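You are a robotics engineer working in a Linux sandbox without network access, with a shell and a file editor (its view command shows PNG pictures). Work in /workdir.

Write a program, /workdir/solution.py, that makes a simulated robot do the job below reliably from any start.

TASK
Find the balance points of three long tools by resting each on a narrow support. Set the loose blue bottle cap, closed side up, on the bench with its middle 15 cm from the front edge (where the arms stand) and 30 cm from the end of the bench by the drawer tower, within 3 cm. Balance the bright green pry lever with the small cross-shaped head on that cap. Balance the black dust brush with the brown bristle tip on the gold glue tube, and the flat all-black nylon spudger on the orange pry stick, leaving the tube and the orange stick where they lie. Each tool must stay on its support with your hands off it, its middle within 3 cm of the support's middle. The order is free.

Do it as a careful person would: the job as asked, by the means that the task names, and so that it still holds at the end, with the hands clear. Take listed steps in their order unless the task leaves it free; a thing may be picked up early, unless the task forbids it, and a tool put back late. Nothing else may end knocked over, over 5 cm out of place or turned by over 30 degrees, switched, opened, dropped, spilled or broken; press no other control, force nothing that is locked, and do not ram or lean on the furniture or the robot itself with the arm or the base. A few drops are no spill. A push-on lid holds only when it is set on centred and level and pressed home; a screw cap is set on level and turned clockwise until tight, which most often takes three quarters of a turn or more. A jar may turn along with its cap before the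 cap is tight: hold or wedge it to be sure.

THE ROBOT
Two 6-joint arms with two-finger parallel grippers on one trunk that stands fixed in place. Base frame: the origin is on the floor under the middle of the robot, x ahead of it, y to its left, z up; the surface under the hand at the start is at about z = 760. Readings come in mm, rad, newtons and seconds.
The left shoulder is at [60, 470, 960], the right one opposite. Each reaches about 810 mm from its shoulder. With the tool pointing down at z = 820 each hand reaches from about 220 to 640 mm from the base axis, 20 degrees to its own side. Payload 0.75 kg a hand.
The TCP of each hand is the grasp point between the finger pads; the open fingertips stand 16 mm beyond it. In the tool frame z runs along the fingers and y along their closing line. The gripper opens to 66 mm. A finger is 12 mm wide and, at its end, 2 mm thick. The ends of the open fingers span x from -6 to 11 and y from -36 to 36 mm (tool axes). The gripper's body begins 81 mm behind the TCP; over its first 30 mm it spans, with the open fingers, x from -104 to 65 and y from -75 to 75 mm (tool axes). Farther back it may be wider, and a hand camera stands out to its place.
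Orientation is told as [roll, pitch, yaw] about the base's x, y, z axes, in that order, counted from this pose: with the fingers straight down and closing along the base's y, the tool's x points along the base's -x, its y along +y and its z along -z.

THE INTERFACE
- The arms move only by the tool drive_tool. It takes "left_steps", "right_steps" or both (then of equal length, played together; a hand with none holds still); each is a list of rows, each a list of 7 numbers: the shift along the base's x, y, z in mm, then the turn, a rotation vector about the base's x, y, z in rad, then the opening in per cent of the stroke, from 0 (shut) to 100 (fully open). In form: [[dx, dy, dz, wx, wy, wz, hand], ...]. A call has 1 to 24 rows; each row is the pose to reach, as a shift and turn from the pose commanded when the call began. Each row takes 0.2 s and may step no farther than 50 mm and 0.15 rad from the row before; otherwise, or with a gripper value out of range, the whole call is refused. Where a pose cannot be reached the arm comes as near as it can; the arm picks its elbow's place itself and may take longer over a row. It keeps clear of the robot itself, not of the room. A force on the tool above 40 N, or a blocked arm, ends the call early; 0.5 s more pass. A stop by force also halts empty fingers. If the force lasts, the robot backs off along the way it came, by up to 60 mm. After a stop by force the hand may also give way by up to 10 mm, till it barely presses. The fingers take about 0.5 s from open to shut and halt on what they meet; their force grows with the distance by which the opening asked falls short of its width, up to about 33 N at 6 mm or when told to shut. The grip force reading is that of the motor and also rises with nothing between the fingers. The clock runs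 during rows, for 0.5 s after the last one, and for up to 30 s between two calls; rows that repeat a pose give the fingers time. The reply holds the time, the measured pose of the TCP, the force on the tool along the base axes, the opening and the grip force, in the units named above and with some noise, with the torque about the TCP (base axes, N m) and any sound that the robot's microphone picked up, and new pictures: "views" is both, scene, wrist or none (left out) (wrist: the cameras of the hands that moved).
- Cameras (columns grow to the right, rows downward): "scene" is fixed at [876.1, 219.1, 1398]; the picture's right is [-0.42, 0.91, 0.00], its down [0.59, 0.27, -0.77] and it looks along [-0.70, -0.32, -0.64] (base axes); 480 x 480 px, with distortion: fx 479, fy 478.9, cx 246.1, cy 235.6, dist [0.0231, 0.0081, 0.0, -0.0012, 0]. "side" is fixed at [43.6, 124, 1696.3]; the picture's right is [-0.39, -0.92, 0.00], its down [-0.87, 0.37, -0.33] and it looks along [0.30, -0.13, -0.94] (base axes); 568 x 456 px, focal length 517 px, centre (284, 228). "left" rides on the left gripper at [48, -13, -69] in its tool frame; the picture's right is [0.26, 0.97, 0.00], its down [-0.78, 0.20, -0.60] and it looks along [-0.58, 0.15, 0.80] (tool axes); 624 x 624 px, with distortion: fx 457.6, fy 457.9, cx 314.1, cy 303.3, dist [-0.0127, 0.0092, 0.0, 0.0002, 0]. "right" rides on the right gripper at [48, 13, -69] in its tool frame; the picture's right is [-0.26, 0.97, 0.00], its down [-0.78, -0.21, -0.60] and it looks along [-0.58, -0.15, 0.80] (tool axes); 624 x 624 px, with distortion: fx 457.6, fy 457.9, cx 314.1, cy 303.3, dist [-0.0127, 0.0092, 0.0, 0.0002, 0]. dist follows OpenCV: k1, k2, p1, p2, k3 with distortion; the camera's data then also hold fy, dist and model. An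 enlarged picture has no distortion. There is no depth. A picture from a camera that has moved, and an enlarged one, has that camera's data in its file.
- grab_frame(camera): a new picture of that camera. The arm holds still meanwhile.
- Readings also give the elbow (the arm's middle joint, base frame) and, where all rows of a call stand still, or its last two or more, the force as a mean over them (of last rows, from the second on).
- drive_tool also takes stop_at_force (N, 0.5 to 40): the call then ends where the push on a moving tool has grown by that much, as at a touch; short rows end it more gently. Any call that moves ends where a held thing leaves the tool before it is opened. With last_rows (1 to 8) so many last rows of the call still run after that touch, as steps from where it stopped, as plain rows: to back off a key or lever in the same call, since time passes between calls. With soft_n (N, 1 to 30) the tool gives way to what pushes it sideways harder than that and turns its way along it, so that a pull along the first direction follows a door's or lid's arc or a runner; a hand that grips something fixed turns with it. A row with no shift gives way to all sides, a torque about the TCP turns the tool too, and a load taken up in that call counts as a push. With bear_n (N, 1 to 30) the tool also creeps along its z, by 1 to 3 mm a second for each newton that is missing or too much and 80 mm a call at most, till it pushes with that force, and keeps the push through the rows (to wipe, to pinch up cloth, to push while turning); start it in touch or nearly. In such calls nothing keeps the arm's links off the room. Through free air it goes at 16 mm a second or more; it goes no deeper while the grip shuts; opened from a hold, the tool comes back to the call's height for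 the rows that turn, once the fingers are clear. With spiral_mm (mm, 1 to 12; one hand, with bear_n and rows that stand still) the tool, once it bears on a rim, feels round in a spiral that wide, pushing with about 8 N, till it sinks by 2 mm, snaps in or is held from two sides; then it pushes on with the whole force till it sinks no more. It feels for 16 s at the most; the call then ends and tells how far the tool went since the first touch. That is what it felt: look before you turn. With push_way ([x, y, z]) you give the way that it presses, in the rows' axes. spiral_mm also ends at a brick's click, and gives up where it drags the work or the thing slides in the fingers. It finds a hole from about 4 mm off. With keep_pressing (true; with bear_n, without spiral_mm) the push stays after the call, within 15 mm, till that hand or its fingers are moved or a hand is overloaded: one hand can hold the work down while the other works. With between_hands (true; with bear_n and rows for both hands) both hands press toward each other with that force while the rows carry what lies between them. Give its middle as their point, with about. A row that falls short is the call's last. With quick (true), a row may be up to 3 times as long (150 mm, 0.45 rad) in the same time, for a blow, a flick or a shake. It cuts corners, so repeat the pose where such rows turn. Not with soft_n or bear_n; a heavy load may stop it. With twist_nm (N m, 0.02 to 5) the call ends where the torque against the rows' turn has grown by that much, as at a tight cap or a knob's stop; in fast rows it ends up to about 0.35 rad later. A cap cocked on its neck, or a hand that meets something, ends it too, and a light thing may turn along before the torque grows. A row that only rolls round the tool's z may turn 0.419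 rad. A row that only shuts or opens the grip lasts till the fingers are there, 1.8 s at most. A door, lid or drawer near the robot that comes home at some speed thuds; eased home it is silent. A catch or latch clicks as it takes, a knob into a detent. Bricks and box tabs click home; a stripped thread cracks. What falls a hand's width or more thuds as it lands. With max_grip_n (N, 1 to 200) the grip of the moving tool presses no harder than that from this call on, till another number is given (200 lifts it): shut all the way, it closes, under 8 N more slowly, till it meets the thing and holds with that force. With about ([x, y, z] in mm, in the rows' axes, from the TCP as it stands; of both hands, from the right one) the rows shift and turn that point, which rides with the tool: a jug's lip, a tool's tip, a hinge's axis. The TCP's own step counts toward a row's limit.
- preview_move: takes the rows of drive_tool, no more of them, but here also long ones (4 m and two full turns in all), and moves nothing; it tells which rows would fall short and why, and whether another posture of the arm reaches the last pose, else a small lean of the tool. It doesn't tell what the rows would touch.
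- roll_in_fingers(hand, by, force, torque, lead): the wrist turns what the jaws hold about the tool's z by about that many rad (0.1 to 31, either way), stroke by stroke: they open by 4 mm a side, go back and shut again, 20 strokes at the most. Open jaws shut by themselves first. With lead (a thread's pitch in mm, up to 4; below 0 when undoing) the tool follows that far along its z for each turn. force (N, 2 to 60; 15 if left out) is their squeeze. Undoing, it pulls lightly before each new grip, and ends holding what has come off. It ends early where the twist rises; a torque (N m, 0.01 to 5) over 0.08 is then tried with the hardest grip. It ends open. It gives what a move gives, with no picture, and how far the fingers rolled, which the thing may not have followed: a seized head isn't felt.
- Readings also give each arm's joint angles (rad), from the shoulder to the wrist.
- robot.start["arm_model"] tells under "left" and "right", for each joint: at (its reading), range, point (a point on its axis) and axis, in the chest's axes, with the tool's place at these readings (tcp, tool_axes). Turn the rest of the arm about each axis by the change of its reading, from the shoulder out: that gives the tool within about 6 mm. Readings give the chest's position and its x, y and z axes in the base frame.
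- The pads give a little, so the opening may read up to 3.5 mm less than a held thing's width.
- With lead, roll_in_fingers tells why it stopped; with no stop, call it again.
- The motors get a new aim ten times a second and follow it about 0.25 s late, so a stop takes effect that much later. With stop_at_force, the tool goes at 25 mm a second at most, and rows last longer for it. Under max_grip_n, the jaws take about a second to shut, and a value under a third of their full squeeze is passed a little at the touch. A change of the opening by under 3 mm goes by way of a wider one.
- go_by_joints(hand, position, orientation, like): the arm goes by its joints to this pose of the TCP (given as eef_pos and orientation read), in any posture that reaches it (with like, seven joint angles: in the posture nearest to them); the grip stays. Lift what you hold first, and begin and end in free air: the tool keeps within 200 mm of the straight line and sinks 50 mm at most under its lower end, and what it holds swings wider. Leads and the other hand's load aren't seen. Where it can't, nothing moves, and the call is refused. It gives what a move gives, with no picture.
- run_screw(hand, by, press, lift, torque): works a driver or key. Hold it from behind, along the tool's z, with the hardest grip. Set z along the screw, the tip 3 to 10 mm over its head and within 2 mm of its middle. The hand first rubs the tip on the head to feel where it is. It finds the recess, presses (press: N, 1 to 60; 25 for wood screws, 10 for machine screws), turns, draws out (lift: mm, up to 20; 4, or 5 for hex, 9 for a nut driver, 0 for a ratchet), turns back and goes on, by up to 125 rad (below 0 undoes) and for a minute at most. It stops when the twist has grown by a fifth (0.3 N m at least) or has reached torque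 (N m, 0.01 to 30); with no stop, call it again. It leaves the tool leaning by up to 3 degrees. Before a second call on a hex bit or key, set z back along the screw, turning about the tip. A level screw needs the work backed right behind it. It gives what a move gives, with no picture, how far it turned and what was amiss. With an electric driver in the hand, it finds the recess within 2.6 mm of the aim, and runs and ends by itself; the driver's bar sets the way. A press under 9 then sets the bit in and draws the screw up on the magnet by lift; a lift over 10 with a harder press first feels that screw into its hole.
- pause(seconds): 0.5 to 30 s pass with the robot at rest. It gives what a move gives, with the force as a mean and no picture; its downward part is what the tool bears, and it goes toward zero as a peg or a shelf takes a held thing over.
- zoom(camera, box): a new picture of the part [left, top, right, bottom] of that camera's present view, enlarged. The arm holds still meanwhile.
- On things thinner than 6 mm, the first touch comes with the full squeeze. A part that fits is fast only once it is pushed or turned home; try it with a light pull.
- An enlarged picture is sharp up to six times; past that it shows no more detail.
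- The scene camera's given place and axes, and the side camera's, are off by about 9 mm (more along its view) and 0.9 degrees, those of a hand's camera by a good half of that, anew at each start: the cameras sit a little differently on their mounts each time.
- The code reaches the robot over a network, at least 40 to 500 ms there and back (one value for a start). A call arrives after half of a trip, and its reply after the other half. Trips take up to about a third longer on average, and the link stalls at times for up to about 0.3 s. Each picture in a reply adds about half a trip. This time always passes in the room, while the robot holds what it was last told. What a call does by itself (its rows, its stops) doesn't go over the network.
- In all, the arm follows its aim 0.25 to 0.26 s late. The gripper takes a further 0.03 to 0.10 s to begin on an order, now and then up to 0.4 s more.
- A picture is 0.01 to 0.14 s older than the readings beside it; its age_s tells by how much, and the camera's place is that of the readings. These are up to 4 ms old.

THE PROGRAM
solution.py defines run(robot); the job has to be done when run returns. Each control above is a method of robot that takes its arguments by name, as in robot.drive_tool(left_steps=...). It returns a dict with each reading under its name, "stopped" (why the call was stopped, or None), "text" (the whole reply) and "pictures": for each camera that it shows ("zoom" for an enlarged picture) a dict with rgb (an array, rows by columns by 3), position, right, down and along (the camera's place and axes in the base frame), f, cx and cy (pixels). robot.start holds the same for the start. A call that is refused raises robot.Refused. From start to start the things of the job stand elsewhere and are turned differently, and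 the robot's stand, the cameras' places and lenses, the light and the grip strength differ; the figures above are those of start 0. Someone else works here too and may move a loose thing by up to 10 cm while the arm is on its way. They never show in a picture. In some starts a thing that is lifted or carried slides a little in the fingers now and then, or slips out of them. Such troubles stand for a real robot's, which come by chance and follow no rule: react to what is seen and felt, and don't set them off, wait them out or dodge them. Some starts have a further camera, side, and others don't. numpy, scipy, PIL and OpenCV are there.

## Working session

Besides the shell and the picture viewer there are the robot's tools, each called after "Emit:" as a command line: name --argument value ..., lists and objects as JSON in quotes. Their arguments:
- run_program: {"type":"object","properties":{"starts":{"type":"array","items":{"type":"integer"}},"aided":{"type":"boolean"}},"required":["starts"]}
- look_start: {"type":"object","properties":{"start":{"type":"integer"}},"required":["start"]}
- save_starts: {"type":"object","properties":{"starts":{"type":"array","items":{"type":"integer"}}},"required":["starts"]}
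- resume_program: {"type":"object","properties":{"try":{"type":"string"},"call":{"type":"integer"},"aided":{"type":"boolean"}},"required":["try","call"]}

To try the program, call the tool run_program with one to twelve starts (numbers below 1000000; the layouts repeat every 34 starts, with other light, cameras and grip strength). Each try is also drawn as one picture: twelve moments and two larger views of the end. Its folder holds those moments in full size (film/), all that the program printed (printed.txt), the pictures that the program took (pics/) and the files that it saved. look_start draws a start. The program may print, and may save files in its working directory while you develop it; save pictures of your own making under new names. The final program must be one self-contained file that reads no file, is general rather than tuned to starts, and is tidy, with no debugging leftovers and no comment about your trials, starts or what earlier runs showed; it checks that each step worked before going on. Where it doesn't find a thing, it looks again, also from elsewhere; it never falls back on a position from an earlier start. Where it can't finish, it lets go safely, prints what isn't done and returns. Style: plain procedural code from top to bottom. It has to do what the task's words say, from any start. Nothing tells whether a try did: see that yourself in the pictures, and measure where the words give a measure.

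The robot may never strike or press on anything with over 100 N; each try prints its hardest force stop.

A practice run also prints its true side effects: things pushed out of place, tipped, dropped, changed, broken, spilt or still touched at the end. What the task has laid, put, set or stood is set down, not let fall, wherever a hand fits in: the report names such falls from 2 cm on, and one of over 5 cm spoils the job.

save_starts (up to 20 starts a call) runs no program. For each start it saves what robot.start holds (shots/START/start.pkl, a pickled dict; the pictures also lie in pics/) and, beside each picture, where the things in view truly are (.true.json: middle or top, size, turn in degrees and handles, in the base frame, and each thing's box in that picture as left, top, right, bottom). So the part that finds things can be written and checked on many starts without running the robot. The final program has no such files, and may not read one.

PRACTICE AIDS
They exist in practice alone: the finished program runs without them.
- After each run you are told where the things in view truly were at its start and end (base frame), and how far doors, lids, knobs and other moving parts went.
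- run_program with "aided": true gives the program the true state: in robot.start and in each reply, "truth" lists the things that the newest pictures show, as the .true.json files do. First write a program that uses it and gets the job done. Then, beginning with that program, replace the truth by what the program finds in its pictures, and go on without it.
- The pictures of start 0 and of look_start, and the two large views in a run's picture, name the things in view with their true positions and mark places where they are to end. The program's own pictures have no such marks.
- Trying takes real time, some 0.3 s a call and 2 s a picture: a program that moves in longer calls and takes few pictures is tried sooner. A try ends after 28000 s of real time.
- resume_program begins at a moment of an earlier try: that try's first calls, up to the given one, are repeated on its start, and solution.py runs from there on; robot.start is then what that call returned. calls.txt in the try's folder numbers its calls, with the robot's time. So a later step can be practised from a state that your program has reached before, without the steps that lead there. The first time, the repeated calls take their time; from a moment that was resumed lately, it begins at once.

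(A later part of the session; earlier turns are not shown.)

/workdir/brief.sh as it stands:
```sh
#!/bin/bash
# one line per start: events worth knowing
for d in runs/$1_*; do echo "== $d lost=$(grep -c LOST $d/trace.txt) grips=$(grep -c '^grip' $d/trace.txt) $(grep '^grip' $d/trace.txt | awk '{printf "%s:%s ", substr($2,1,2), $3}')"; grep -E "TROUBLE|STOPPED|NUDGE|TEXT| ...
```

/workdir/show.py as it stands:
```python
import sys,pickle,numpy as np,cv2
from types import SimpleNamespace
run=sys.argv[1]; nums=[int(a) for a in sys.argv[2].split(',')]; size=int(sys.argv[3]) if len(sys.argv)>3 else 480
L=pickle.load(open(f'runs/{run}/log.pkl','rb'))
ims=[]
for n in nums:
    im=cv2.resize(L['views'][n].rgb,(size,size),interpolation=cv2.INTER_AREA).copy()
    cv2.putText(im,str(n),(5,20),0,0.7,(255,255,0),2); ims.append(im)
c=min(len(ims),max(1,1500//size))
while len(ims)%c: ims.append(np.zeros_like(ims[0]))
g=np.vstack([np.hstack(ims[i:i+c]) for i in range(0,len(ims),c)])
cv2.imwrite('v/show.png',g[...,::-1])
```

Emit:
run_program --starts '[140,149,128,133,114,119,120,121,122,123]'

```text
start 140: the program ran to its end; ended at 2295 s after 712 calls; force stops 1, the hardest at 40 N; side effects: none; picture: runs/023_start140/film.png
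truly, at the start (base frame, mm): bottle cap middle [470.0, -210.0, 768.0], turned -90.0 degrees; repair bench top [410.0, 310.0, 760.0], turned -90.0 degrees; pry lever middle [265.0, -381.0, 762.0], turned -90.0 degrees; dust brush middle [444.0, 16.0, 764.0], turned -90.0 degrees; glue tube middle [391.0, -93.0, 769.0], turned 0.0 degrees; nylon spudger middle [277.0, 73.0, 762.0], turned -90.0 degrees; pry stick middle [481.0, 258.0, 761.0], turned -10.0 degrees; glue cap middle [391.0, -52.0, 769.0], turned 0.0 degrees; screw dish middle [515.0, 75.0, 767.0], turned -90.0 degrees; charger switch middle [564.0, -216.0, 783.0], turned to -12.0 degrees (shut -12.0, open 12.0); water bottle middle [520.0, -438.0, 844.0], turned 70.0 degrees; screen cloth middle [569.0, -327.0, 763.0], its own corners [[496.0, -268.0, 763.0], [511.0, -395.0, 765.0], [639.0, -385.0, 763.0], [623.0, -258.0, 763.0]], 100% lying open; temperature dial middle [613.0, -28.0, 790.0], turned to 0.0 degrees (shut 0.0, open 120.0); battery charger middle [640.0, -190.0, 787.0], turned -93.0 degrees; battery clip middle [672.0, -192.0, 813.0], turned to -0.0 degrees (shut 0.0, open 100.0); warming plate switch middle [622.0, -65.0, 791.0], turned to -12.0 degrees (shut -12.0, open 12.0)
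truly, at the end (base frame, mm): bottle cap middle [360.0, -200.0, 768.0], turned -83.0 degrees; repair bench top [410.0, 310.0, 760.0], turned -90.0 degrees; pry lever middle [367.0, -198.0, 778.0], turned -87.0 degrees; dust brush middle [389.0, -138.0, 773.0], turned 66.0 degrees; glue tube middle [389.0, -121.0, 769.0], turned 2.0 degrees; nylon spudger middle [480.0, 232.0, 766.0], turned -8.0 degrees; pry stick middle [483.0, 254.0, 761.0], turned -10.0 degrees; water bottle middle [520.0, -438.0, 844.0], turned 72.0 degrees; screen cloth middle [569.0, -327.0, 763.0], its own corners [[496.0, -268.0, 763.0], [511.0, -395.0, 765.0], [639.0, -385.0, 763.0], [623.0, -258.0, 763.0]], 100% lying open; charger switch middle [564.0, -216.0, 783.0], turned to -12.0 degrees (shut -12.0, open 12.0); glue cap middle [388.0, -80.0, 769.0], turned 2.0 degrees
truly, parts that move: charger switch turns from -12 (shut) to 12 (open) degrees: -12 at the start, -12 to -12 on the way, -12 at the end; temperature dial turns from 0 (shut) to 120 (open) degrees: 0 at the start, 0 to 0 on the way, 0 at the end; battery clip turns from 0 (shut) to 100 (open) degrees: -0 at the start, -0 to -0 on the way, -0 at the end; warming plate switch turns from -12 (shut) to 12 (open) degrees: -12 at the start, -12 to -12 on the way, -12 at the end; wallet flap turns from 178 (shut) to 0 (open) degrees: 0 at the start, 0 to 0 on the way, 0 at the end; start key slides from 0 (shut) to 2 (open) mm: -0 at the start, -0 to -0 on the way, -0 at the end; minus contact pin slides from 0 (shut) to 1 (open) mm: -0 at the start, -0 to -0 on the way, -0 at the end; plus contact pin slides from 0 (shut) to 1 (open) mm: -0 at the start, -0 to -0 on the way, -0 at the end
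spudger: the spudger isn't where it was
spudger: the spudger wasn't found
brush: the jaws missed the brush
brush: the brush isn't where it was
brush: the brush isn't where it was
brush: the jaws missed the brush
spudger: the jaws missed the brush
spudger: the jaws missed the brush
spudger: the jaws missed the brush
spudger: the jaws missed the brush
brush: the jaws missed the brush
brush: the jaws missed the brush
spudger: the spudger wasn't found
spudger: the spudger wasn't found
spudger: the spudger is out of reach
spudger: the spudger is out of reach
not done: the spudger on the pry stick

start 149: the program ran to its end; ended at 385 s after 130 calls; force stops 0; side effects: none; picture: runs/023_start149/film.png
truly, at the start (base frame, mm): bottle cap middle [470.0, -210.0, 768.0], turned -90.0 degrees; repair bench top [410.0, 310.0, 760.0], turned -90.0 degrees; pry lever middle [435.0, -253.0, 762.0], turned -90.0 degrees; dust brush middle [356.0, 78.0, 764.0], turned -90.0 degrees; glue tube middle [391.0, -93.0, 769.0], turned 0.0 degrees; nylon spudger middle [281.0, 212.0, 762.0], turned -90.0 degrees; pry stick middle [446.0, 184.0, 761.0], turned -143.0 degrees; glue cap middle [391.0, -52.0, 769.0], turned 0.0 degrees; charger switch middle [564.0, -216.0, 783.0], turned to -12.0 degrees (shut -12.0, open 12.0); screen cloth middle [569.0, -327.0, 763.0], its own corners [[496.0, -268.0, 763.0], [511.0, -395.0, 765.0], [639.0, -385.0, 763.0], [623.0, -258.0, 763.0]], 100% lying open; screw dish middle [515.0, 75.0, 767.0], turned -90.0 degrees; battery charger middle [640.0, -190.0, 787.0], turned -93.0 degrees; warming plate switch middle [622.0, -65.0, 791.0], turned to -12.0 degrees (shut -12.0, open 12.0); battery clip middle [672.0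, -192.0, 813.0], turned to -0.0 degrees (shut 0.0, open 100.0); temperature dial middle [613.0, -28.0, 790.0], turned to 0.0 degrees (shut 0.0, open 120.0); water bottle middle [561.0, -454.0, 844.0], turned 146.0 degrees
truly, at the end (base frame, mm): bottle cap middle [360.0, -202.0, 768.0], turned -83.0 degrees; repair bench top [410.0, 310.0, 760.0], turned -90.0 degrees; pry lever middle [365.0, -201.0, 778.0], turned -90.0 degrees; dust brush middle [384.0, -108.0, 772.0], turned -117.0 degrees; glue tube middle [391.0, -93.0, 769.0], turned 0.0 degrees; nylon spudger middle [443.0, 179.0, 765.0], turned -28.0 degrees; pry stick middle [446.0, 184.0, 761.0], turned -143.0 degrees; water bottle middle [561.0, -454.0, 844.0], turned 146.0 degrees; screen cloth middle [569.0, -327.0, 763.0], its own corners [[496.0, -268.0, 763.0], [511.0, -395.0, 765.0], [639.0, -385.0, 763.0], [623.0, -258.0, 763.0]], 100% lying open; charger switch middle [564.0, -216.0, 783.0], turned to -12.0 degrees (shut -12.0, open 12.0); glue cap middle [391.0, -52.0, 769.0], turned 0.0 degrees
truly, parts that move: charger switch turns from -12 (shut) to 12 (open) degrees: -12 at the start, -12 to -12 on the way, -12 at the end; warming plate switch turns from -12 (shut) to 12 (open) degrees: -12 at the start, -12 to -12 on the way, -12 at the end; battery clip turns from 0 (shut) to 100 (open) degrees: -0 at the start, -0 to -0 on the way, -0 at the end; temperature dial turns from 0 (shut) to 120 (open) degrees: 0 at the start, 0 to 0 on the way, 0 at the end; plus contact pin slides from 0 (shut) to 1 (open) mm: -0 at the start, -0 to -0 on the way, -0 at the end; wallet flap turns from 178 (shut) to 0 (open) degrees: 0 at the start, 0 to 0 on the way, 0 at the end; start key slides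 from 0 (shut) to 2 (open) mm: -0 at the start, -0 to -0 on the way, -0 at the end; minus contact pin slides from 0 (shut) to 1 (open) mm: -0 at the start, -0 to -0 on the way, -0 at the end

start 128: the program ran to its end; ended at 383 s after 122 calls; force stops 0; side effects: none; picture: runs/023_start128/film.png
truly, at the start (base frame, mm): bottle cap middle [470.0, -210.0, 768.0], turned -90.0 degrees; repair bench top [410.0, 310.0, 760.0], turned -90.0 degrees; pry lever middle [250.0, -368.0, 762.0], turned -90.0 degrees; dust brush middle [287.0, 77.0, 764.0], turned -90.0 degrees; glue tube middle [391.0, -93.0, 769.0], turned 0.0 degrees; nylon spudger middle [312.0, 125.0, 762.0], turned -90.0 degrees; pry stick middle [467.0, 213.0, 761.0], turned 142.0 degrees; glue cap middle [391.0, -52.0, 769.0], turned 0.0 degrees; charger switch middle [564.0, -216.0, 783.0], turned to -12.0 degrees (shut -12.0, open 12.0); screw dish middle [515.0, 75.0, 767.0], turned -90.0 degrees; screen cloth middle [569.0, -327.0, 763.0], its own corners [[496.0, -268.0, 763.0], [511.0, -395.0, 765.0], [639.0, -385.0, 763.0], [623.0, -258.0, 763.0]], 100% lying open; water bottle middle [530.0, -452.0, 844.0], turned 7.0 degrees; battery charger middle [640.0, -190.0, 787.0], turned -93.0 degrees; warming plate switch middle [622.0, -65.0, 791.0], turned to -12.0 degrees (shut -12.0, open 12.0); battery clip middle [672.0, -192.0, 813.0], turned to -0.0 degrees (shut 0.0, open 100.0); temperature dial middle [613.0, -28.0, 790.0], turned to 0.0 degrees (shut 0.0, open 120.0)
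truly, at the end (base frame, mm): bottle cap middle [362.0, -197.0, 768.0], turned -90.0 degrees; repair bench top [410.0, 310.0, 760.0], turned -90.0 degrees; pry lever middle [367.0, -196.0, 778.0], turned -89.0 degrees; dust brush middle [386.0, -107.0, 773.0], turned -118.0 degrees; glue tube middle [391.0, -93.0, 769.0], turned 0.0 degrees; nylon spudger middle [466.0, 209.0, 765.0], turned 5.0 degrees; pry stick middle [467.0, 213.0, 761.0], turned 142.0 degrees; water bottle middle [530.0, -452.0, 844.0], turned 7.0 degrees; screen cloth middle [569.0, -327.0, 763.0], its own corners [[496.0, -268.0, 763.0], [511.0, -395.0, 765.0], [639.0, -385.0, 763.0], [623.0, -258.0, 763.0]], 100% lying open; charger switch middle [564.0, -216.0, 783.0], turned to -12.0 degrees (shut -12.0, open 12.0); glue cap middle [391.0, -52.0, 769.0], turned 0.0 degrees
truly, parts that move: charger switch turns from -12 (shut) to 12 (open) degrees: -12 at the start, -12 to -12 on the way, -12 at the end; warming plate switch turns from -12 (shut) to 12 (open) degrees: -12 at the start, -12 to -12 on the way, -12 at the end; battery clip turns from 0 (shut) to 100 (open) degrees: -0 at the start, -0 to -0 on the way, -0 at the end; temperature dial turns from 0 (shut) to 120 (open) degrees: 0 at the start, 0 to 0 on the way, 0 at the end; wallet flap turns from 178 (shut) to 0 (open) degrees: 0 at the start, 0 to 0 on the way, 0 at the end; start key slides from 0 (shut) to 2 (open) mm: -0 at the start, -0 to -0 on the way, -0 at the end; minus contact pin slides from 0 (shut) to 1 (open) mm: -0 at the start, -0 to -0 on the way, -0 at the end; plus contact pin slides from 0 (shut) to 1 (open) mm: -0 at the start, -0 to -0 on the way, -0 at the end

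start 133: the program ran to its end; ended at 497 s after 170 calls; force stops 0; side effects: none; picture: runs/023_start133/film.png
truly, at the start (base frame, mm): bottle cap middle [520.0, -160.0, 768.0], turned -90.0 degrees; repair bench top [460.0, 360.0, 760.0], turned -90.0 degrees; pry lever middle [440.0, -294.0, 762.0], turned -90.0 degrees; dust brush middle [539.0, 60.0, 764.0], turned -90.0 degrees; glue tube middle [441.0, -43.0, 769.0], turned 0.0 degrees; nylon spudger middle [370.0, 110.0, 762.0], turned -90.0 degrees; pry stick middle [491.0, 207.0, 761.0], turned 174.0 degrees; water bottle middle [591.0, -401.0, 844.0], turned -126.0 degrees; charger switch middle [614.0, -166.0, 783.0], turned to -12.0 degrees (shut -12.0, open 12.0); screen cloth middle [619.0, -277.0, 763.0], its own corners [[546.0, -218.0, 763.0], [561.0, -345.0, 765.0], [689.0, -335.0, 763.0], [673.0, -208.0, 763.0]], 100% lying open; glue cap middle [441.0, -2.0, 769.0], turned 0.0 degrees; battery charger middle [690.0, -140.0, 787.0], turned -93.0 degrees; battery clip middle [722.0, -142.0, 813.0], turned to -0.0 degrees (shut 0.0, open 100.0); warming plate switch middle [672.0, -15.0, 791.0], turned to -12.0 degrees (shut -12.0, open 12.0); screw dish middle [565.0, 125.0, 767.0], turned -90.0 degrees; temperature dial middle [663.0, 22.0, 790.0], turned to 0.0 degrees (shut 0.0, open 120.0)
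truly, at the end (base frame, mm): bottle cap middle [409.0, -155.0, 768.0], turned -83.0 degrees; repair bench top [460.0, 360.0, 760.0], turned -90.0 degrees; pry lever middle [411.0, -156.0, 778.0], turned -90.0 degrees; dust brush middle [443.0, -58.0, 773.0], turned -63.0 degrees; glue tube middle [442.0, -41.0, 769.0], turned 0.0 degrees; nylon spudger middle [484.0, 198.0, 765.0], turned -156.0 degrees; pry stick middle [491.0, 207.0, 761.0], turned 175.0 degrees; water bottle middle [591.0, -401.0, 844.0], turned -126.0 degrees; screen cloth middle [619.0, -277.0, 763.0], its own corners [[546.0, -218.0, 763.0], [561.0, -345.0, 765.0], [689.0, -335.0, 763.0], [673.0, -208.0, 763.0]], 100% lying open
truly, parts that move: charger switch turns from -12 (shut) to 12 (open) degrees: -12 at the start, -12 to -12 on the way, -12 at the end; battery clip turns from 0 (shut) to 100 (open) degrees: -0 at the start, -0 to -0 on the way, -0 at the end; warming plate switch turns from -12 (shut) to 12 (open) degrees: -12 at the start, -12 to -12 on the way, -12 at the end; temperature dial turns from 0 (shut) to 120 (open) degrees: 0 at the start, 0 to 0 on the way, 0 at the end; wallet flap turns from 178 (shut) to 0 (open) degrees: 0 at the start, 0 to 0 on the way, 0 at the end; start key slides from 0 (shut) to 2 (open) mm: -0 at the start, -0 to -0 on the way, -0 at the end; bath lid turns from 0 (shut) to 100 (open) degrees: -0 at the start, -0 to -0 on the way, -0 at the end

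start 114: the program ran to its end; ended at 365 s after 122 calls; force stops 0; side effects: none; picture: runs/023_start114/film.png
truly, at the start (base frame, mm): bottle cap middle [470.0, -210.0, 768.0], turned -90.0 degrees; repair bench top [410.0, 310.0, 760.0], turned -90.0 degrees; pry lever middle [332.0, -333.0, 762.0], turned -90.0 degrees; dust brush middle [324.0, 1.0, 764.0], turned -90.0 degrees; glue tube middle [391.0, -93.0, 769.0], turned 0.0 degrees; nylon spudger middle [349.0, 37.0, 762.0], turned -90.0 degrees; pry stick middle [271.0, 211.0, 761.0], turned -126.0 degrees; glue cap middle [391.0, -52.0, 769.0], turned 0.0 degrees; screw dish middle [515.0, 75.0, 767.0], turned -90.0 degrees; charger switch middle [564.0, -216.0, 783.0], turned to -12.0 degrees (shut -12.0, open 12.0); water bottle middle [551.0, -452.0, 844.0], turned -137.0 degrees; screen cloth middle [569.0, -327.0, 763.0], its own corners [[496.0, -268.0, 763.0], [511.0, -395.0, 765.0], [639.0, -385.0, 763.0], [623.0, -258.0, 763.0]], 100% lying open; temperature dial middle [613.0, -28.0, 790.0], turned to 0.0 degrees (shut 0.0, open 120.0); battery charger middle [640.0, -190.0, 787.0], turned -93.0 degrees; battery clip middle [672.0, -192.0, 813.0], turned to -0.0 degrees (shut 0.0, open 100.0); warming plate switch middle [622.0, -65.0, 791.0], turned to -12.0 degrees (shut -12.0, open 12.0)
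truly, at the end (base frame, mm): bottle cap middle [366.0, -191.0, 768.0], turned -99.0 degrees; repair bench top [410.0, 310.0, 760.0], turned -90.0 degrees; pry lever middle [371.0, -190.0, 778.0], turned -90.0 degrees; dust brush middle [394.0, -108.0, 773.0], turned -62.0 degrees; glue tube middle [391.0, -93.0, 769.0], turned 0.0 degrees; nylon spudger middle [270.0, 207.0, 765.0], turned -35.0 degrees; pry stick middle [271.0, 211.0, 761.0], turned -126.0 degrees; water bottle middle [551.0, -452.0, 844.0], turned -137.0 degrees; screen cloth middle [569.0, -327.0, 763.0], its own corners [[496.0, -268.0, 763.0], [511.0, -395.0, 765.0], [639.0, -385.0, 763.0], [623.0, -258.0, 763.0]], 100% lying open; charger switch middle [564.0, -216.0, 783.0], turned to -12.0 degrees (shut -12.0, open 12.0); glue cap middle [391.0, -52.0, 769.0], turned 0.0 degrees
truly, parts that move: charger switch turns from -12 (shut) to 12 (open) degrees: -12 at the start, -12 to -12 on the way, -12 at the end; temperature dial turns from 0 (shut) to 120 (open) degrees: 0 at the start, 0 to 0 on the way, 0 at the end; battery clip turns from 0 (shut) to 100 (open) degrees: -0 at the start, -0 to -0 on the way, -0 at the end; warming plate switch turns from -12 (shut) to 12 (open) degrees: -12 at the start, -12 to -12 on the way, -12 at the end; start key slides from 0 (shut) to 2 (open) mm: -0 at the start, -0 to -0 on the way, -0 at the end

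start 119: the program ran to its end; ended at 345 s after 118 calls; force stops 0; side effects: none; picture: runs/023_start119/film.png
truly, at the start (base frame, mm): bottle cap middle [470.0, -210.0, 768.0], turned -90.0 degrees; repair bench top [410.0, 310.0, 760.0], turned -90.0 degrees; pry lever middle [293.0, -276.0, 762.0], turned -90.0 degrees; dust brush middle [337.0, 36.0, 764.0], turned -90.0 degrees; glue tube middle [391.0, -93.0, 769.0], turned 0.0 degrees; nylon spudger middle [344.0, 214.0, 762.0], turned -90.0 degrees; pry stick middle [253.0, 125.0, 761.0], turned 65.0 degrees; glue cap middle [391.0, -52.0, 769.0], turned 0.0 degrees; screw dish middle [515.0, 75.0, 767.0], turned -90.0 degrees; charger switch middle [564.0, -216.0, 783.0], turned to -12.0 degrees (shut -12.0, open 12.0); screen cloth middle [569.0, -327.0, 763.0], its own corners [[496.0, -268.0, 763.0], [511.0, -395.0, 765.0], [639.0, -385.0, 763.0], [623.0, -258.0, 763.0]], 100% lying open; battery charger middle [640.0, -190.0, 787.0], turned -93.0 degrees; warming plate switch middle [622.0, -65.0, 791.0], turned to -12.0 degrees (shut -12.0, open 12.0); battery clip middle [672.0, -192.0, 813.0], turned to -0.0 degrees (shut 0.0, open 100.0); water bottle middle [541.0, -446.0, 844.0], turned -102.0 degrees; temperature dial middle [613.0, -28.0, 790.0], turned to 0.0 degrees (shut 0.0, open 120.0)
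truly, at the end (base frame, mm): bottle cap middle [362.0, -199.0, 768.0], turned -83.0 degrees; repair bench top [410.0, 310.0, 760.0], turned -90.0 degrees; pry lever middle [366.0, -199.0, 778.0], turned -90.0 degrees; dust brush middle [385.0, -107.0, 773.0], turned -118.0 degrees; glue tube middle [391.0, -93.0, 769.0], turned 0.0 degrees; nylon spudger middle [251.0, 120.0, 765.0], turned -24.0 degrees; pry stick middle [253.0, 125.0, 761.0], turned 65.0 degrees; water bottle middle [541.0, -446.0, 844.0], turned -102.0 degrees; screen cloth middle [569.0, -327.0, 763.0], its own corners [[496.0, -268.0, 763.0], [511.0, -395.0, 765.0], [639.0, -385.0, 763.0], [623.0, -258.0, 763.0]], 100% lying open; charger switch middle [564.0, -216.0, 783.0], turned to -12.0 degrees (shut -12.0, open 12.0); glue cap middle [391.0, -52.0, 769.0], turned 0.0 degrees
truly, parts that move: charger switch turns from -12 (shut) to 12 (open) degrees: -12 at the start, -12 to -12 on the way, -12 at the end; warming plate switch turns from -12 (shut) to 12 (open) degrees: -12 at the start, -12 to -12 on the way, -12 at the end; battery clip turns from 0 (shut) to 100 (open) degrees: -0 at the start, -0 to -0 on the way, -0 at the end; temperature dial turns from 0 (shut) to 120 (open) degrees: 0 at the start, 0 to 0 on the way, 0 at the end; plus contact pin slides from 0 (shut) to 1 (open) mm: -0 at the start, -0 to -0 on the way, -0 at the end; minus contact pin slides from 0 (shut) to 1 (open) mm: -0 at the start, -0 to -0 on the way, -0 at the end

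start 120: the program ran to its end; ended at 356 s after 124 calls; force stops 0; side effects: none; picture: runs/023_start120/film.png
truly, at the start (base frame, mm): bottle cap middle [520.0, -160.0, 768.0], turned -90.0 degrees; repair bench top [460.0, 360.0, 760.0], turned -90.0 degrees; pry lever middle [465.0, -297.0, 762.0], turned -90.0 degrees; dust brush middle [422.0, 89.0, 764.0], turned -90.0 degrees; glue tube middle [441.0, -43.0, 769.0], turned 0.0 degrees; nylon spudger middle [316.0, 25.0, 762.0], turned -90.0 degrees; pry stick middle [403.0, 205.0, 761.0], turned -167.0 degrees; glue cap middle [441.0, -2.0, 769.0], turned 0.0 degrees; screw dish middle [565.0, 125.0, 767.0], turned -90.0 degrees; temperature dial middle [663.0, 22.0, 790.0], turned to 0.0 degrees (shut 0.0, open 120.0); water bottle middle [579.0, -406.0, 844.0], turned -13.0 degrees; warming plate switch middle [672.0, -15.0, 791.0], turned to -12.0 degrees (shut -12.0, open 12.0); charger switch middle [614.0, -166.0, 783.0], turned to -12.0 degrees (shut -12.0, open 12.0); screen cloth middle [619.0, -277.0, 763.0], its own corners [[546.0, -218.0, 763.0], [561.0, -345.0, 765.0], [689.0, -335.0, 763.0], [673.0, -208.0, 763.0]], 100% lying open; battery charger middle [690.0, -140.0, 787.0], turned -93.0 degrees; warming plate middle [780.0, 40.0, 795.0], turned -88.0 degrees
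truly, at the end (base frame, mm): bottle cap middle [412.0, -151.0, 768.0], turned -83.0 degrees; repair bench top [460.0, 360.0, 760.0], turned -90.0 degrees; pry lever middle [415.0, -152.0, 778.0], turned -90.0 degrees; dust brush middle [434.0, -58.0, 772.0], turned -119.0 degrees; glue tube middle [441.0, -42.0, 769.0], turned 0.0 degrees; nylon spudger middle [397.0, 204.0, 765.0], turned -77.0 degrees; pry stick middle [403.0, 205.0, 761.0], turned -167.0 degrees; water bottle middle [579.0, -406.0, 844.0], turned -13.0 degrees; screen cloth middle [619.0, -277.0, 763.0], its own corners [[546.0, -218.0, 763.0], [561.0, -345.0, 765.0], [689.0, -335.0, 763.0], [673.0, -208.0, 763.0]], 100% lying open
truly, parts that move: temperature dial turns from 0 (shut) to 120 (open) degrees: 0 at the start, 0 to 0 on the way, 0 at the end; warming plate switch turns from -12 (shut) to 12 (open) degrees: -12 at the start, -12 to -12 on the way, -12 at the end; charger switch turns from -12 (shut) to 12 (open) degrees: -12 at the start, -12 to -12 on the way, -12 at the end; battery clip turns from 0 (shut) to 100 (open) degrees: -0 at the start, -0 to -0 on the way, -0 at the end; wallet flap turns from 178 (shut) to 0 (open) degrees: 0 at the start, 0 to 0 on the way, 0 at the end; start key slides from 0 (shut) to 2 (open) mm: -0 at the start, -0 to -0 on the way, -0 at the end; bath lid turns from 0 (shut) to 100 (open) degrees: -0 at the start, -0 to -0 on the way, -0 at the end

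start 121: the program ran to its end; ended at 365 s after 120 calls; force stops 0; side effects: none; picture: runs/023_start121/film.png
truly, at the start (base frame, mm): bottle cap middle [470.0, -210.0, 768.0], turned -90.0 degrees; repair bench top [410.0, 310.0, 760.0], turned -90.0 degrees; pry lever middle [350.0, -368.0, 762.0], turned -90.0 degrees; dust brush middle [497.0, -25.0, 764.0], turned -90.0 degrees; glue tube middle [391.0, -93.0, 769.0], turned 0.0 degrees; nylon spudger middle [281.0, 62.0, 762.0], turned -90.0 degrees; pry stick middle [263.0, 262.0, 761.0], turned -4.0 degrees; glue cap middle [391.0, -52.0, 769.0], turned 0.0 degrees; screw dish middle [515.0, 75.0, 767.0], turned -90.0 degrees; temperature dial middle [613.0, -28.0, 790.0], turned to 0.0 degrees (shut 0.0, open 120.0); warming plate switch middle [622.0, -65.0, 791.0], turned to -12.0 degrees (shut -12.0, open 12.0); charger switch middle [564.0, -216.0, 783.0], turned to -12.0 degrees (shut -12.0, open 12.0); water bottle middle [543.0, -447.0, 844.0], turned 101.0 degrees; screen cloth middle [569.0, -327.0, 763.0], its own corners [[496.0, -268.0, 763.0], [511.0, -395.0, 765.0], [639.0, -385.0, 763.0], [623.0, -258.0, 763.0]], 100% lying open; battery charger middle [640.0, -190.0, 787.0], turned -93.0 degrees; warming plate middle [730.0, -10.0, 795.0], turned -88.0 degrees
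truly, at the end (base frame, mm): bottle cap middle [362.0, -199.0, 768.0], turned -83.0 degrees; repair bench top [410.0, 310.0, 760.0], turned -90.0 degrees; pry lever middle [366.0, -199.0, 778.0], turned -91.0 degrees; dust brush middle [384.0, -109.0, 772.0], turned -118.0 degrees; glue tube middle [391.0, -93.0, 769.0], turned 0.0 degrees; nylon spudger middle [257.0, 262.0, 765.0], turned -93.0 degrees; pry stick middle [263.0, 262.0, 761.0], turned -4.0 degrees; water bottle middle [543.0, -447.0, 844.0], turned 101.0 degrees; screen cloth middle [569.0, -327.0, 763.0], its own corners [[496.0, -268.0, 763.0], [511.0, -395.0, 765.0], [639.0, -385.0, 763.0], [623.0, -258.0, 763.0]], 100% lying open; charger switch middle [564.0, -216.0, 783.0], turned to -12.0 degrees (shut -12.0, open 12.0); glue cap middle [391.0, -52.0, 769.0], turned 0.0 degrees
truly, parts that move: temperature dial turns from 0 (shut) to 120 (open) degrees: 0 at the start, 0 to 0 on the way, 0 at the end; warming plate switch turns from -12 (shut) to 12 (open) degrees: -12 at the start, -12 to -12 on the way, -12 at the end; charger switch turns from -12 (shut) to 12 (open) degrees: -12 at the start, -12 to -12 on the way, -12 at the end; battery clip turns from 0 (shut) to 100 (open) degrees: -0 at the start, -0 to -0 on the way, -0 at the end; minus contact pin slides from 0 (shut) to 1 (open) mm: -0 at the start, -0 to -0 on the way, -0 at the end; start key slides from 0 (shut) to 2 (open) mm: -0 at the start, -0 to -0 on the way, -0 at the end; bath lid turns from 0 (shut) to 100 (open) degrees: -0 at the start, -0 to -0 on the way, -0 at the end

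start 122: the program ran to its end; ended at 330 s after 116 calls; force stops 0; side effects: none; picture: runs/023_start122/film.png
truly, at the start (base frame, mm): bottle cap middle [520.0, -160.0, 768.0], turned -90.0 degrees; pry lever middle [491.0, -277.0, 762.0], turned -90.0 degrees; dust brush middle [323.0, -18.0, 764.0], turned -90.0 degrees; glue tube middle [441.0, -43.0, 769.0], turned 0.0 degrees; nylon spudger middle [421.0, 65.0, 762.0], turned -90.0 degrees; pry stick middle [417.0, 186.0, 761.0], turned 51.0 degrees; glue cap middle [441.0, -2.0, 769.0], turned 0.0 degrees; screw dish middle [565.0, 125.0, 767.0], turned -90.0 degrees; temperature dial middle [663.0, 22.0, 790.0], turned to 0.0 degrees (shut 0.0, open 120.0); charger switch middle [614.0, -166.0, 783.0], turned to -12.0 degrees (shut -12.0, open 12.0); warming plate switch middle [672.0, -15.0, 791.0], turned to -12.0 degrees (shut -12.0, open 12.0); screen cloth middle [619.0, -277.0, 763.0], its own corners [[546.0, -218.0, 763.0], [561.0, -345.0, 765.0], [689.0, -335.0, 763.0], [673.0, -208.0, 763.0]], 100% lying open; water bottle middle [604.0, -405.0, 844.0], turned 73.0 degrees; battery charger middle [690.0, -140.0, 787.0], turned -93.0 degrees; battery clip middle [722.0, -142.0, 813.0], turned to -0.0 degrees (shut 0.0, open 100.0); warming plate middle [780.0, 40.0, 795.0], turned -88.0 degrees
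truly, at the end (base frame, mm): bottle cap middle [409.0, -155.0, 768.0], turned -83.0 degrees; pry lever middle [415.0, -155.0, 778.0], turned -95.0 degrees; dust brush middle [436.0, -58.0, 773.0], turned -119.0 degrees; glue tube middle [441.0, -43.0, 769.0], turned 0.0 degrees; nylon spudger middle [413.0, 182.0, 765.0], turned -39.0 degrees; pry stick middle [417.0, 186.0, 761.0], turned 51.0 degrees; water bottle middle [604.0, -405.0, 844.0], turned 73.0 degrees; screen cloth middle [619.0, -277.0, 763.0], its own corners [[546.0, -218.0, 763.0], [561.0, -345.0, 765.0], [689.0, -335.0, 763.0], [673.0, -208.0, 763.0]], 100% lying open
truly, parts that move: temperature dial turns from 0 (shut) to 120 (open) degrees: 0 at the start, 0 to 0 on the way, 0 at the end; charger switch turns from -12 (shut) to 12 (open) degrees: -12 at the start, -12 to -12 on the way, -12 at the end; warming plate switch turns from -12 (shut) to 12 (open) degrees: -12 at the start, -12 to -12 on the way, -12 at the end; battery clip turns from 0 (shut) to 100 (open) degrees: -0 at the start, -0 to -0 on the way, -0 at the end; wallet flap turns from 178 (shut) to 0 (open) degrees: 0 at the start, 0 to 0 on the way, 0 at the end; start key slides from 0 (shut) to 2 (open) mm: -0 at the start, -0 to -0 on the way, -0 at the end; plus contact pin slides from 0 (shut) to 1 (open) mm: -0 at the start, -0 to -0 on the way, -0 at the end; bath lid turns from 0 (shut) to 100 (open) degrees: -0 at the start, -0 to -0 on the way, -0 at the end

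start 123: the program ran to its end; ended at 353 s after 117 calls; force stops 0; side effects: none; picture: runs/023_start123/film.png
truly, at the start (base frame, mm): bottle cap middle [470.0, -210.0, 768.0], turned -90.0 degrees; repair bench top [410.0, 310.0, 760.0], turned -90.0 degrees; pry lever middle [327.0, -302.0, 762.0], turned -90.0 degrees; dust brush middle [413.0, -9.0, 764.0], turned -90.0 degrees; glue tube middle [391.0, -93.0, 769.0], turned 0.0 degrees; nylon spudger middle [266.0, 90.0, 762.0], turned -90.0 degrees; pry stick middle [300.0, 261.0, 761.0], turned -84.0 degrees; glue cap middle [391.0, -52.0, 769.0], turned 0.0 degrees; screw dish middle [515.0, 75.0, 767.0], turned -90.0 degrees; charger switch middle [564.0, -216.0, 783.0], turned to -12.0 degrees (shut -12.0, open 12.0); water bottle middle [566.0, -452.0, 844.0], turned -61.0 degrees; screen cloth middle [569.0, -327.0, 763.0], its own corners [[496.0, -268.0, 763.0], [511.0, -395.0, 765.0], [639.0, -385.0, 763.0], [623.0, -258.0, 763.0]], 100% lying open; temperature dial middle [613.0, -28.0, 790.0], turned to 0.0 degrees (shut 0.0, open 120.0); warming plate switch middle [622.0, -65.0, 791.0], turned to -12.0 degrees (shut -12.0, open 12.0); battery charger middle [640.0, -190.0, 787.0], turned -93.0 degrees; battery clip middle [672.0, -192.0, 813.0], turned to -0.0 degrees (shut 0.0, open 100.0)
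truly, at the end (base frame, mm): bottle cap middle [363.0, -197.0, 768.0], turned -90.0 degrees; repair bench top [410.0, 310.0, 760.0], turned -90.0 degrees; pry lever middle [368.0, -197.0, 778.0], turned -90.0 degrees; dust brush middle [394.0, -110.0, 773.0], turned -62.0 degrees; glue tube middle [391.0, -93.0, 769.0], turned 0.0 degrees; nylon spudger middle [299.0, 266.0, 765.0], turned -174.0 degrees; pry stick middle [300.0, 261.0, 761.0], turned -84.0 degrees; water bottle middle [566.0, -452.0, 844.0], turned -61.0 degrees; screen cloth middle [569.0, -327.0, 763.0], its own corners [[496.0, -268.0, 763.0], [511.0, -395.0, 765.0], [639.0, -385.0, 763.0], [623.0, -258.0, 763.0]], 100% lying open; charger switch middle [564.0, -216.0, 783.0], turned to -12.0 degrees (shut -12.0, open 12.0); glue cap middle [391.0, -52.0, 769.0], turned 0.0 degrees
truly, parts that move: charger switch turns from -12 (shut) to 12 (open) degrees: -12 at the start, -12 to -12 on the way, -12 at the end; temperature dial turns from 0 (shut) to 120 (open) degrees: 0 at the start, 0 to 0 on the way, 0 at the end; warming plate switch turns from -12 (shut) to 12 (open) degrees: -12 at the start, -12 to -12 on the way, -12 at the end; battery clip turns from 0 (shut) to 100 (open) degrees: -0 at the start, -0 to -0 on the way, -0 at the end; wallet flap turns from 178 (shut) to 0 (open) degrees: 0 at the start, 0 to 0 on the way, 0 at the end; start key slides from 0 (shut) to 2 (open) mm: -0 at the start, -0 to -0 on the way, -0 at the end; plus contact pin slides from 0 (shut) to 1 (open) mm: -0 at the start, -0 to -0 on the way, -0 at the end; minus contact pin slides from 0 (shut) to 1 (open) mm: -0 at the start, -0 to -0 on the way, -0 at the end
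```

```bash
cd /workdir && ./brief.sh 023 | cut -c1-230 | grep -v "^brush apart" | head -50; grep -vE "^ see|^plan|still .* 0\.[2-9]" runs/023_start140/trace.txt | sed -n 9,60p | cut -c1-150
```

```text
== runs/023_start114 lost=0 grips=5 br:5.2 br:6.2 sp:6.0 ca:30.8 le:6.2 
== runs/023_start119 lost=0 grips=5 br:5.8 br:7.0 sp:6.1 ca:30.4 le:6.1 
== runs/023_start120 lost=0 grips=5 br:5.4 br:6.4 sp:6.1 ca:30.5 le:6.0 
== runs/023_start121 lost=0 grips=5 br:6.1 br:6.5 sp:6.1 ca:30.8 le:6.1 
== runs/023_start122 lost=0 grips=5 br:6.5 br:6.5 sp:5.5 ca:30.4 le:6.1 
== runs/023_start123 lost=0 grips=5 br:5.7 br:6.6 sp:6.2 ca:30.9 le:6.2 
== runs/023_start128 lost=0 grips=5 br:5.9 br:7.0 sp:6.2 ca:31.0 le:6.2 
== runs/023_start133 lost=0 grips=7 br:5.3 br:6.2 br:6.5 br:6.2 sp:6.2 ca:30.7 le:6.2 
== runs/023_start140 lost=9 grips=19 br:5.8 br:7.2 sp:6.0 sp:5.5 sp:6.5 ca:30.5 le:6.2 br:15.6 br:4.1 br:0.0 br:13.0 br:11.5 br:10.6 br:12.7 br:11.0 br:11.3 br:5.5 br:6.7 sp:3.6 
      1 TROUBLE the spudger isn't where it was
      1 TROUBLE the spudger wasn't found
      1 TROUBLE the jaws missed the brush
      1 STOPPED 882.7 stopped in row 1 (left hand): the force on the tool passed its limit at 40 N (the readings are from after the stop); the commanded pose is now the measured one
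      1 TEXT 885.0 stops so far: 1, the hardest at 40 N
      1 TEXT 887.1 stops so far: 1, the hardest at 40 N
      1 TEXT 892.8 stops so far: 1, the hardest at 40 N
      1 TEXT 896.6 stops so far: 1, the hardest at 40 N
      1 TEXT 899.0 stops so far: 1, the hardest at 40 N
      1 TEXT 903.6 stops so far: 1, the hardest at 40 N
      1 TEXT 905.9 stops so far: 1, the hardest at 40 N
      1 TEXT 913.1 stops so far: 1, the hardest at 40 N
      1 TEXT 916.8 stops so far: 1, the hardest at 40 N
      1 TEXT 919.1 stops so far: 1, the hardest at 40 N
      1 TEXT 924.1 stops so far: 1, the hardest at 40 N
      1 TEXT 930.0 stops so far: 1, the hardest at 40 N
      1 TEXT 932.7 stops so far: 1, the hardest at 40 N
      1 TEXT 935.8 stops so far: 1, the hardest at 40 N
      1 TEXT 938.1 stops so far: 1, the hardest at 40 N
      1 TEXT 940.0 stops so far: 1, the hardest at 40 N
      1 TEXT 946.6 stops so far: 1, the hardest at 40 N
      1 TEXT 949.1 stops so far: 1, the hardest at 40 N
      1 TEXT 954.9 stops so far: 1, the hardest at 40 N
      1 TEXT 956.0 stops so far: 1, the hardest at 40 N
      1 TEXT 959.2 stops so far: 1, the hardest at 40 N
      1 TEXT 961.9 stops so far: 1, the hardest at 40 N
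      1 TEXT 964.2 stops so far: 1, the hardest at 40 N
      1 TEXT 966.5 stops so far: 1, the hardest at 40 N
      1 TEXT 968.0 stops so far: 1, the hardest at 40 N
      1 TEXT 970.3 stops so far: 1, the hardest at 40 N
      1 TEXT 972.4 stops so far: 1, the hardest at 40 N
      1 TEXT 975.1 stops so far: 1, the hardest at 40 N
      1 TEXT 977.5 stops so far: 1, the hardest at 40 N
      1 TEXT 982.2 stops so far: 1, the hardest at 40 N
      1 TEXT 984.6 stops so far: 1, the hardest at 40 N
      1 TEXT 989.5 stops so far: 1, the hardest at 40 N
      1 TEXT 993.3 stops so far: 1, the hardest at 40 N
      1 TEXT 995.7 stops so far: 1, the hardest at 40 N
      1 TEXT 999.6 stops so far: 1, the hardest at 40 N
      1 TEXT 1001.9 stops so far: 1, the hardest at 40 N
      1 TROUBLE the brush isn't where it was
close brush 0.37 ([450.9, 14.4, 5.0], -0.2, 'tilt', -0.5)
close tube 0.21 ([398.0, -93.3, 9.0], 89.6, 'tilt', 0.0)
balanced? brush apart 120.5 lift 0.0 tilt 0.0 gap 58.6
grip brush 5.8 [424.9, 14.0, 764.2]
release brush off [1.4, -1.9, 1.5] slope 0.3 hand [ 0.52 -0.43  0.18]
close brush 0.36 ([401.3, -205.7, 4.5], 29.1, 'tilt', -0.6)
close tube 0.22 ([396.0, -122.2, 9.0], 91.8, 'tilt', 0.0)
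close tube 0.21 ([396.0, -122.2, 9.0], 91.8, 'tilt', 0.0)
balanced? brush apart 83.9 lift 0.0 tilt 0.0 gap 20.1
grip brush 7.2 [424.1, -190.6, 762.7]
release brush off [0.8, -0.9, -0.4] slope -0.2 hand [-0.47  0.14  0.31]
close brush 0.34 ([390.8, -142.5, 13.3], -22.9, 'tilt', -0.6)
close tube 0.10 ([393.1, -122.0, 9.0], 87.0, 'tilt', 0.0)
balanced? brush apart 21.0 lift 9.6 tilt -0.6 gap -12.1
close spudger 0.31 ([281.7, 72.2, 4.0], 0.1, 'tilt', 0.3)
close spudger 0.31 ([282.2, 72.1, 3.6], -0.0, 'tilt', 0.2)
close stick 0.59 ([488.8, 260.0, 1.5], 79.9, 'tilt', 0.0)
balanced? spudger apart 278.3 lift 0.0 tilt 0.0 gap 167.9
grip spudger 6.0 [290.2, 71.3, 761.7]
release spudger off [-0.3, 0.2, 0.1] slope -0.1 hand [-1.65 -0.    0.  ]
close spudger 0.15 ([587.8, 252.5, 36.4], 157.2, 'tilt', 20.0)
close spudger 0.17 ([557.5, 288.2, 28.9], 143.8, 'tilt', -2.1)
rough spudger 0.21 ([372.5, -133.7, 762.0], -23.1)
close spudger 0.12 ([388.1, -144.9, 1.9], 84.3, 'tilt', 3.1)
close stick 0.32 ([489.3, 259.1, 1.5], 80.7, 'tilt', 0.0)
balanced? spudger apart 416.5 lift -0.1 tilt 3.1 gap 302.2
TROUBLE the spudger isn't where it was
close spudger 0.10 ([386.0, -124.4, 7.5], 91.5, 'tilt', 13.9)
close spudger 0.09 ([392.5, -98.1, -1.6], 82.4, 'tilt', -8.7)
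rough spudger 0.22 ([372.1, -133.4, 762.0], -23.0)
close spudger 0.12 ([381.3, -101.4, 18.1], -75.6, 'tilt', -32.6)
close spudger 0.11 ([448.9, -173.0, 14.5], 158.8, 'tilt', -6.1)
rough spudger 0.19 ([402.7, -144.2, 762.0], 158.1)
close spudger 0.15 ([280.2, -160.0, 192.5], -73.0, 'tilt', -24.9)
close spudger 0.11 ([384.7, -141.1, 8.1], -102.6, 'tilt', 17.9)
TROUBLE the spudger wasn't found
rough spudger 0.18 ([395.3, -147.0, 762.0], -23.4)
close spudger 0.15 ([381.1, -140.1, -5.3], -23.0, 'tilt', 1.4)
close stick 0.33 ([489.1, 258.8, 1.5], 80.4, 'tilt', 0.0)
balanced? spudger apart 413.4 lift -7.3 tilt 1.4 gap 354.4
grip spudger 5.5 [365.4, -132.4, 763.6]
release spudger off [-0.4, 0.8, -2.3] slope 0.2 hand [ 0.51 -0.43 -0.  ]
close spudger 0.34 ([381.2, 64.0, 3.5], 28.7, 'tilt', -0.7)
close stick 0.32 ([489.2, 258.8, 1.5], 80.7, 'tilt', 0.0)
balanced? spudger apart 222.8 lift 0.0 tilt 0.0 gap 124.8
grip spudger 6.5 [385.3, 66.7, 761.7]
release spudger off [-1.2, -1.8, 3.8] slope -0.3 hand [ 1.52  0.   -0.01]
close spudger 0.66 ([479.9, 249.0, 1.4], -97.0, 'tilt', -0.5)
close stick 0.13 ([491.0, 257.9, 1.5], 82.7, 'tilt', 0.0)
balanced? spudger apart 14.4 lift 0.0 tilt 0.0 gap 4.6
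close cap 0.38 ([477.7, -214.6, 8.0], 17.5, 'tilt', 0.0)
grip cap 30.5 [476.6, -215.9, 762.6]
```

```bash
cd /workdir && sed -n 9,36p runs/023_start140/trace.txt | cut -c1-175; python show.py 023_start140 6,7,8,9,10,11 400
```

```text
 see 0 left ok aim [374.7, 67.9, 155.5] err [0.0, 1.2, -4.3] [-0.3, 0.7, 0.3] shift [1.5, -3.0, 7.1] [-2.0, 1.3, 3.2] w 66.0 F [-9.7, 10.9, -2.4]
 see 1 left ok aim [374.6, -16.1, 155.5] err [-0.6, -2.6, -0.4] [-0.1, -0.1, -0.1] shift [0.7, -4.4, 7.5] [-2.0, 1.5, 3.0] w 66.0 F [-14.1, 18.1, -3.1]
close brush 0.37 ([450.9, 14.4, 5.0], -0.2, 'tilt', -0.5)
 see 2 right ok aim [275.7, -75.8, 119.0] err [-4.1, 2.0, -8.3] [-1.1, 0.1, -1.7] shift [-8.7, 1.9, 5.4] [3.6, 3.7, -3.6] w 66.0 F [-6.9, -12.9, -2.5]
 see 3 right ok aim [359.6, -78.9, 119.0] err [1.6, 1.0, -0.5] [0.6, -0.3, 0.5] shift [-5.4, 1.4, 5.3] [4.2, 3.2, -3.1] w 66.0 F [-1.2, -1.7, 2.0]
close tube 0.21 ([398.0, -93.3, 9.0], 89.6, 'tilt', 0.0)
balanced? brush apart 120.5 lift 0.0 tilt 0.0 gap 58.6
plan brush 2.33 right [430.7, 14.4, 762.0] [-0.   -0.42  0.  ] hold [-21.6, -0.0, 8.0] end [401.2, -111.3, 773.0] [ 0.47 -0.42  0.32]
plan brush 1.37 right [423.7, 14.4, 762.0] [-0.   -0.42  0.  ] hold [-28.0, -0.0, 10.8] end [401.2, -201.3, 763.6] [ 0.5  -0.42  0.2 ]
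 see 4 right ok aim [423.7, 14.4, 47.0] err [2.0, -5.2, -7.1] [-0.3, 0.6, 0.4] shift [-4.2, -3.3, -2.1] [3.9, 3.8, -3.0] w 19.2 F [-11.2, -20.1, 0.8]
  still brush 0.44 [0.0, 0.0, 0.0] shown 0.37
 see 5 right ok aim [423.7, 14.4, 13.0] err [0.7, 0.0, 1.2] [-0.1, -0.0, -0.7] shift [-4.1, -3.4, -2.7] [3.7, 3.9, -3.3] w 19.2 F [-8.9, -19.7, 4.3]
  still brush 0.35 [0.0, 0.1, 0.0] shown 0.32
 see 6 right ok aim [423.7, 14.4, 1.5] err [0.2, -1.3, 2.5] [-0.0, -0.1, -0.1] shift [-3.9, -3.8, -2.8] [3.9, 3.9, -3.4] w 19.9 F [1.0, 4.2, 5.5]
 see 7 right ok aim [423.7, 14.4, 0.5] err [0.3, -0.2, 3.6] [0.1, 0.0, -0.0] shift [-4.1, -3.8, -2.9] [3.9, 3.9, -3.4] w 19.4 F [-12.7, -22.8, 4.5]
 see 8 right ok aim [423.7, 14.4, -0.6] err [0.8, 0.1, 4.7] [0.1, -0.3, -0.1] shift [-4.1, -3.9, -3.0] [3.9, 3.9, -3.4] w 19.7 F [-6.9, -13.0, 5.2]
 see 9 right ok aim [423.7, 14.4, -1.6] err [0.8, 0.5, 5.8] [0.1, -0.4, -0.1] shift [-4.1, -3.9, -2.8] [3.8, 3.9, -3.3] w 20.4 F [-1.4, -1.2, 8.3]
grip brush 5.8 [424.9, 14.0, 764.2]
 see 10 right ok aim [424.9, 14.0, 33.2] err [-1.7, -2.5, -10.8] [-0.8, 0.4, 0.1] shift [-4.1, -3.8, -2.5] [3.8, 3.9, -3.1] w 5.8 F [12.2, 24.1, -6.3]
 see 11 right LOST aim [375.9, -215.2, 33.2] err [-6.5, -2.9, -5.7] [0.1, 0.6, 0.4] shift [-4.1, -3.8, -2.5] [3.8, 3.9, -3.1] w 5.8 F [4.7, 4.4, -6.6]
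 see 12 right ok aim [375.9, -215.2, 8.2] err [15.3, -8.9, 9.3] [-0.8, -4.6, -0.9] shift [10.2, -14.3, 3.1] [3.2, -0.0, -6.2] w 5.8 F [-8.3, -5.1, 5.5]
 see 13 right ok aim [375.9, -215.2, 3.5] err [0.9, -0.4, 1.9] [-0.8, -1.4, 1.1] shift [9.5, -12.7, 3.9] [2.8, -0.8, -5.9] w 5.8 F [-1.3, 0.0, 3.3]
 see 14 right ok aim [375.9, -215.2, 3.1] err [2.3, -1.4, 2.4] [-0.7, -0.7, 0.9] shift [9.7, -12.2, 4.1] [2.8, -0.8, -5.9] w 5.8 F [-0.6, -1.1, 5.4]
release brush off [1.4, -1.9, 1.5] slope 0.3 hand [ 0.52 -0.43  0.18]
 see 15 right ok aim [343.4, -223.9, 119.0] err [-13.7, 13.0, 2.2] [1.4, 2.3, 1.6] shift [-4.5, 1.5, 5.4] [4.3, 2.1, -4.0] w 66.0 F [-9.1, -9.1, -2.5]
 see 16 right ok aim [302.0, -150.9, 119.0] err [-2.0, 1.2, 0.4] [-0.4, 0.9, -0.1] shift [-6.9, 1.7, 5.3] [4.0, 3.0, -3.9] w 66.0 F [-0.1, -0.4, 1.0]
close brush 0.36 ([401.3, -205.7, 4.5], 29.1, 'tilt', -0.6)
 see 17 right ok aim [277.1, -77.1, 119.0] err [-2.5, -0.7, 2.1] [-0.3, 0.6, 0.4] shift [-8.3, 1.8, 5.7] [3.6, 3.6, -3.5] w 66.0 F [-6.4, -13.6, -2.5]
```

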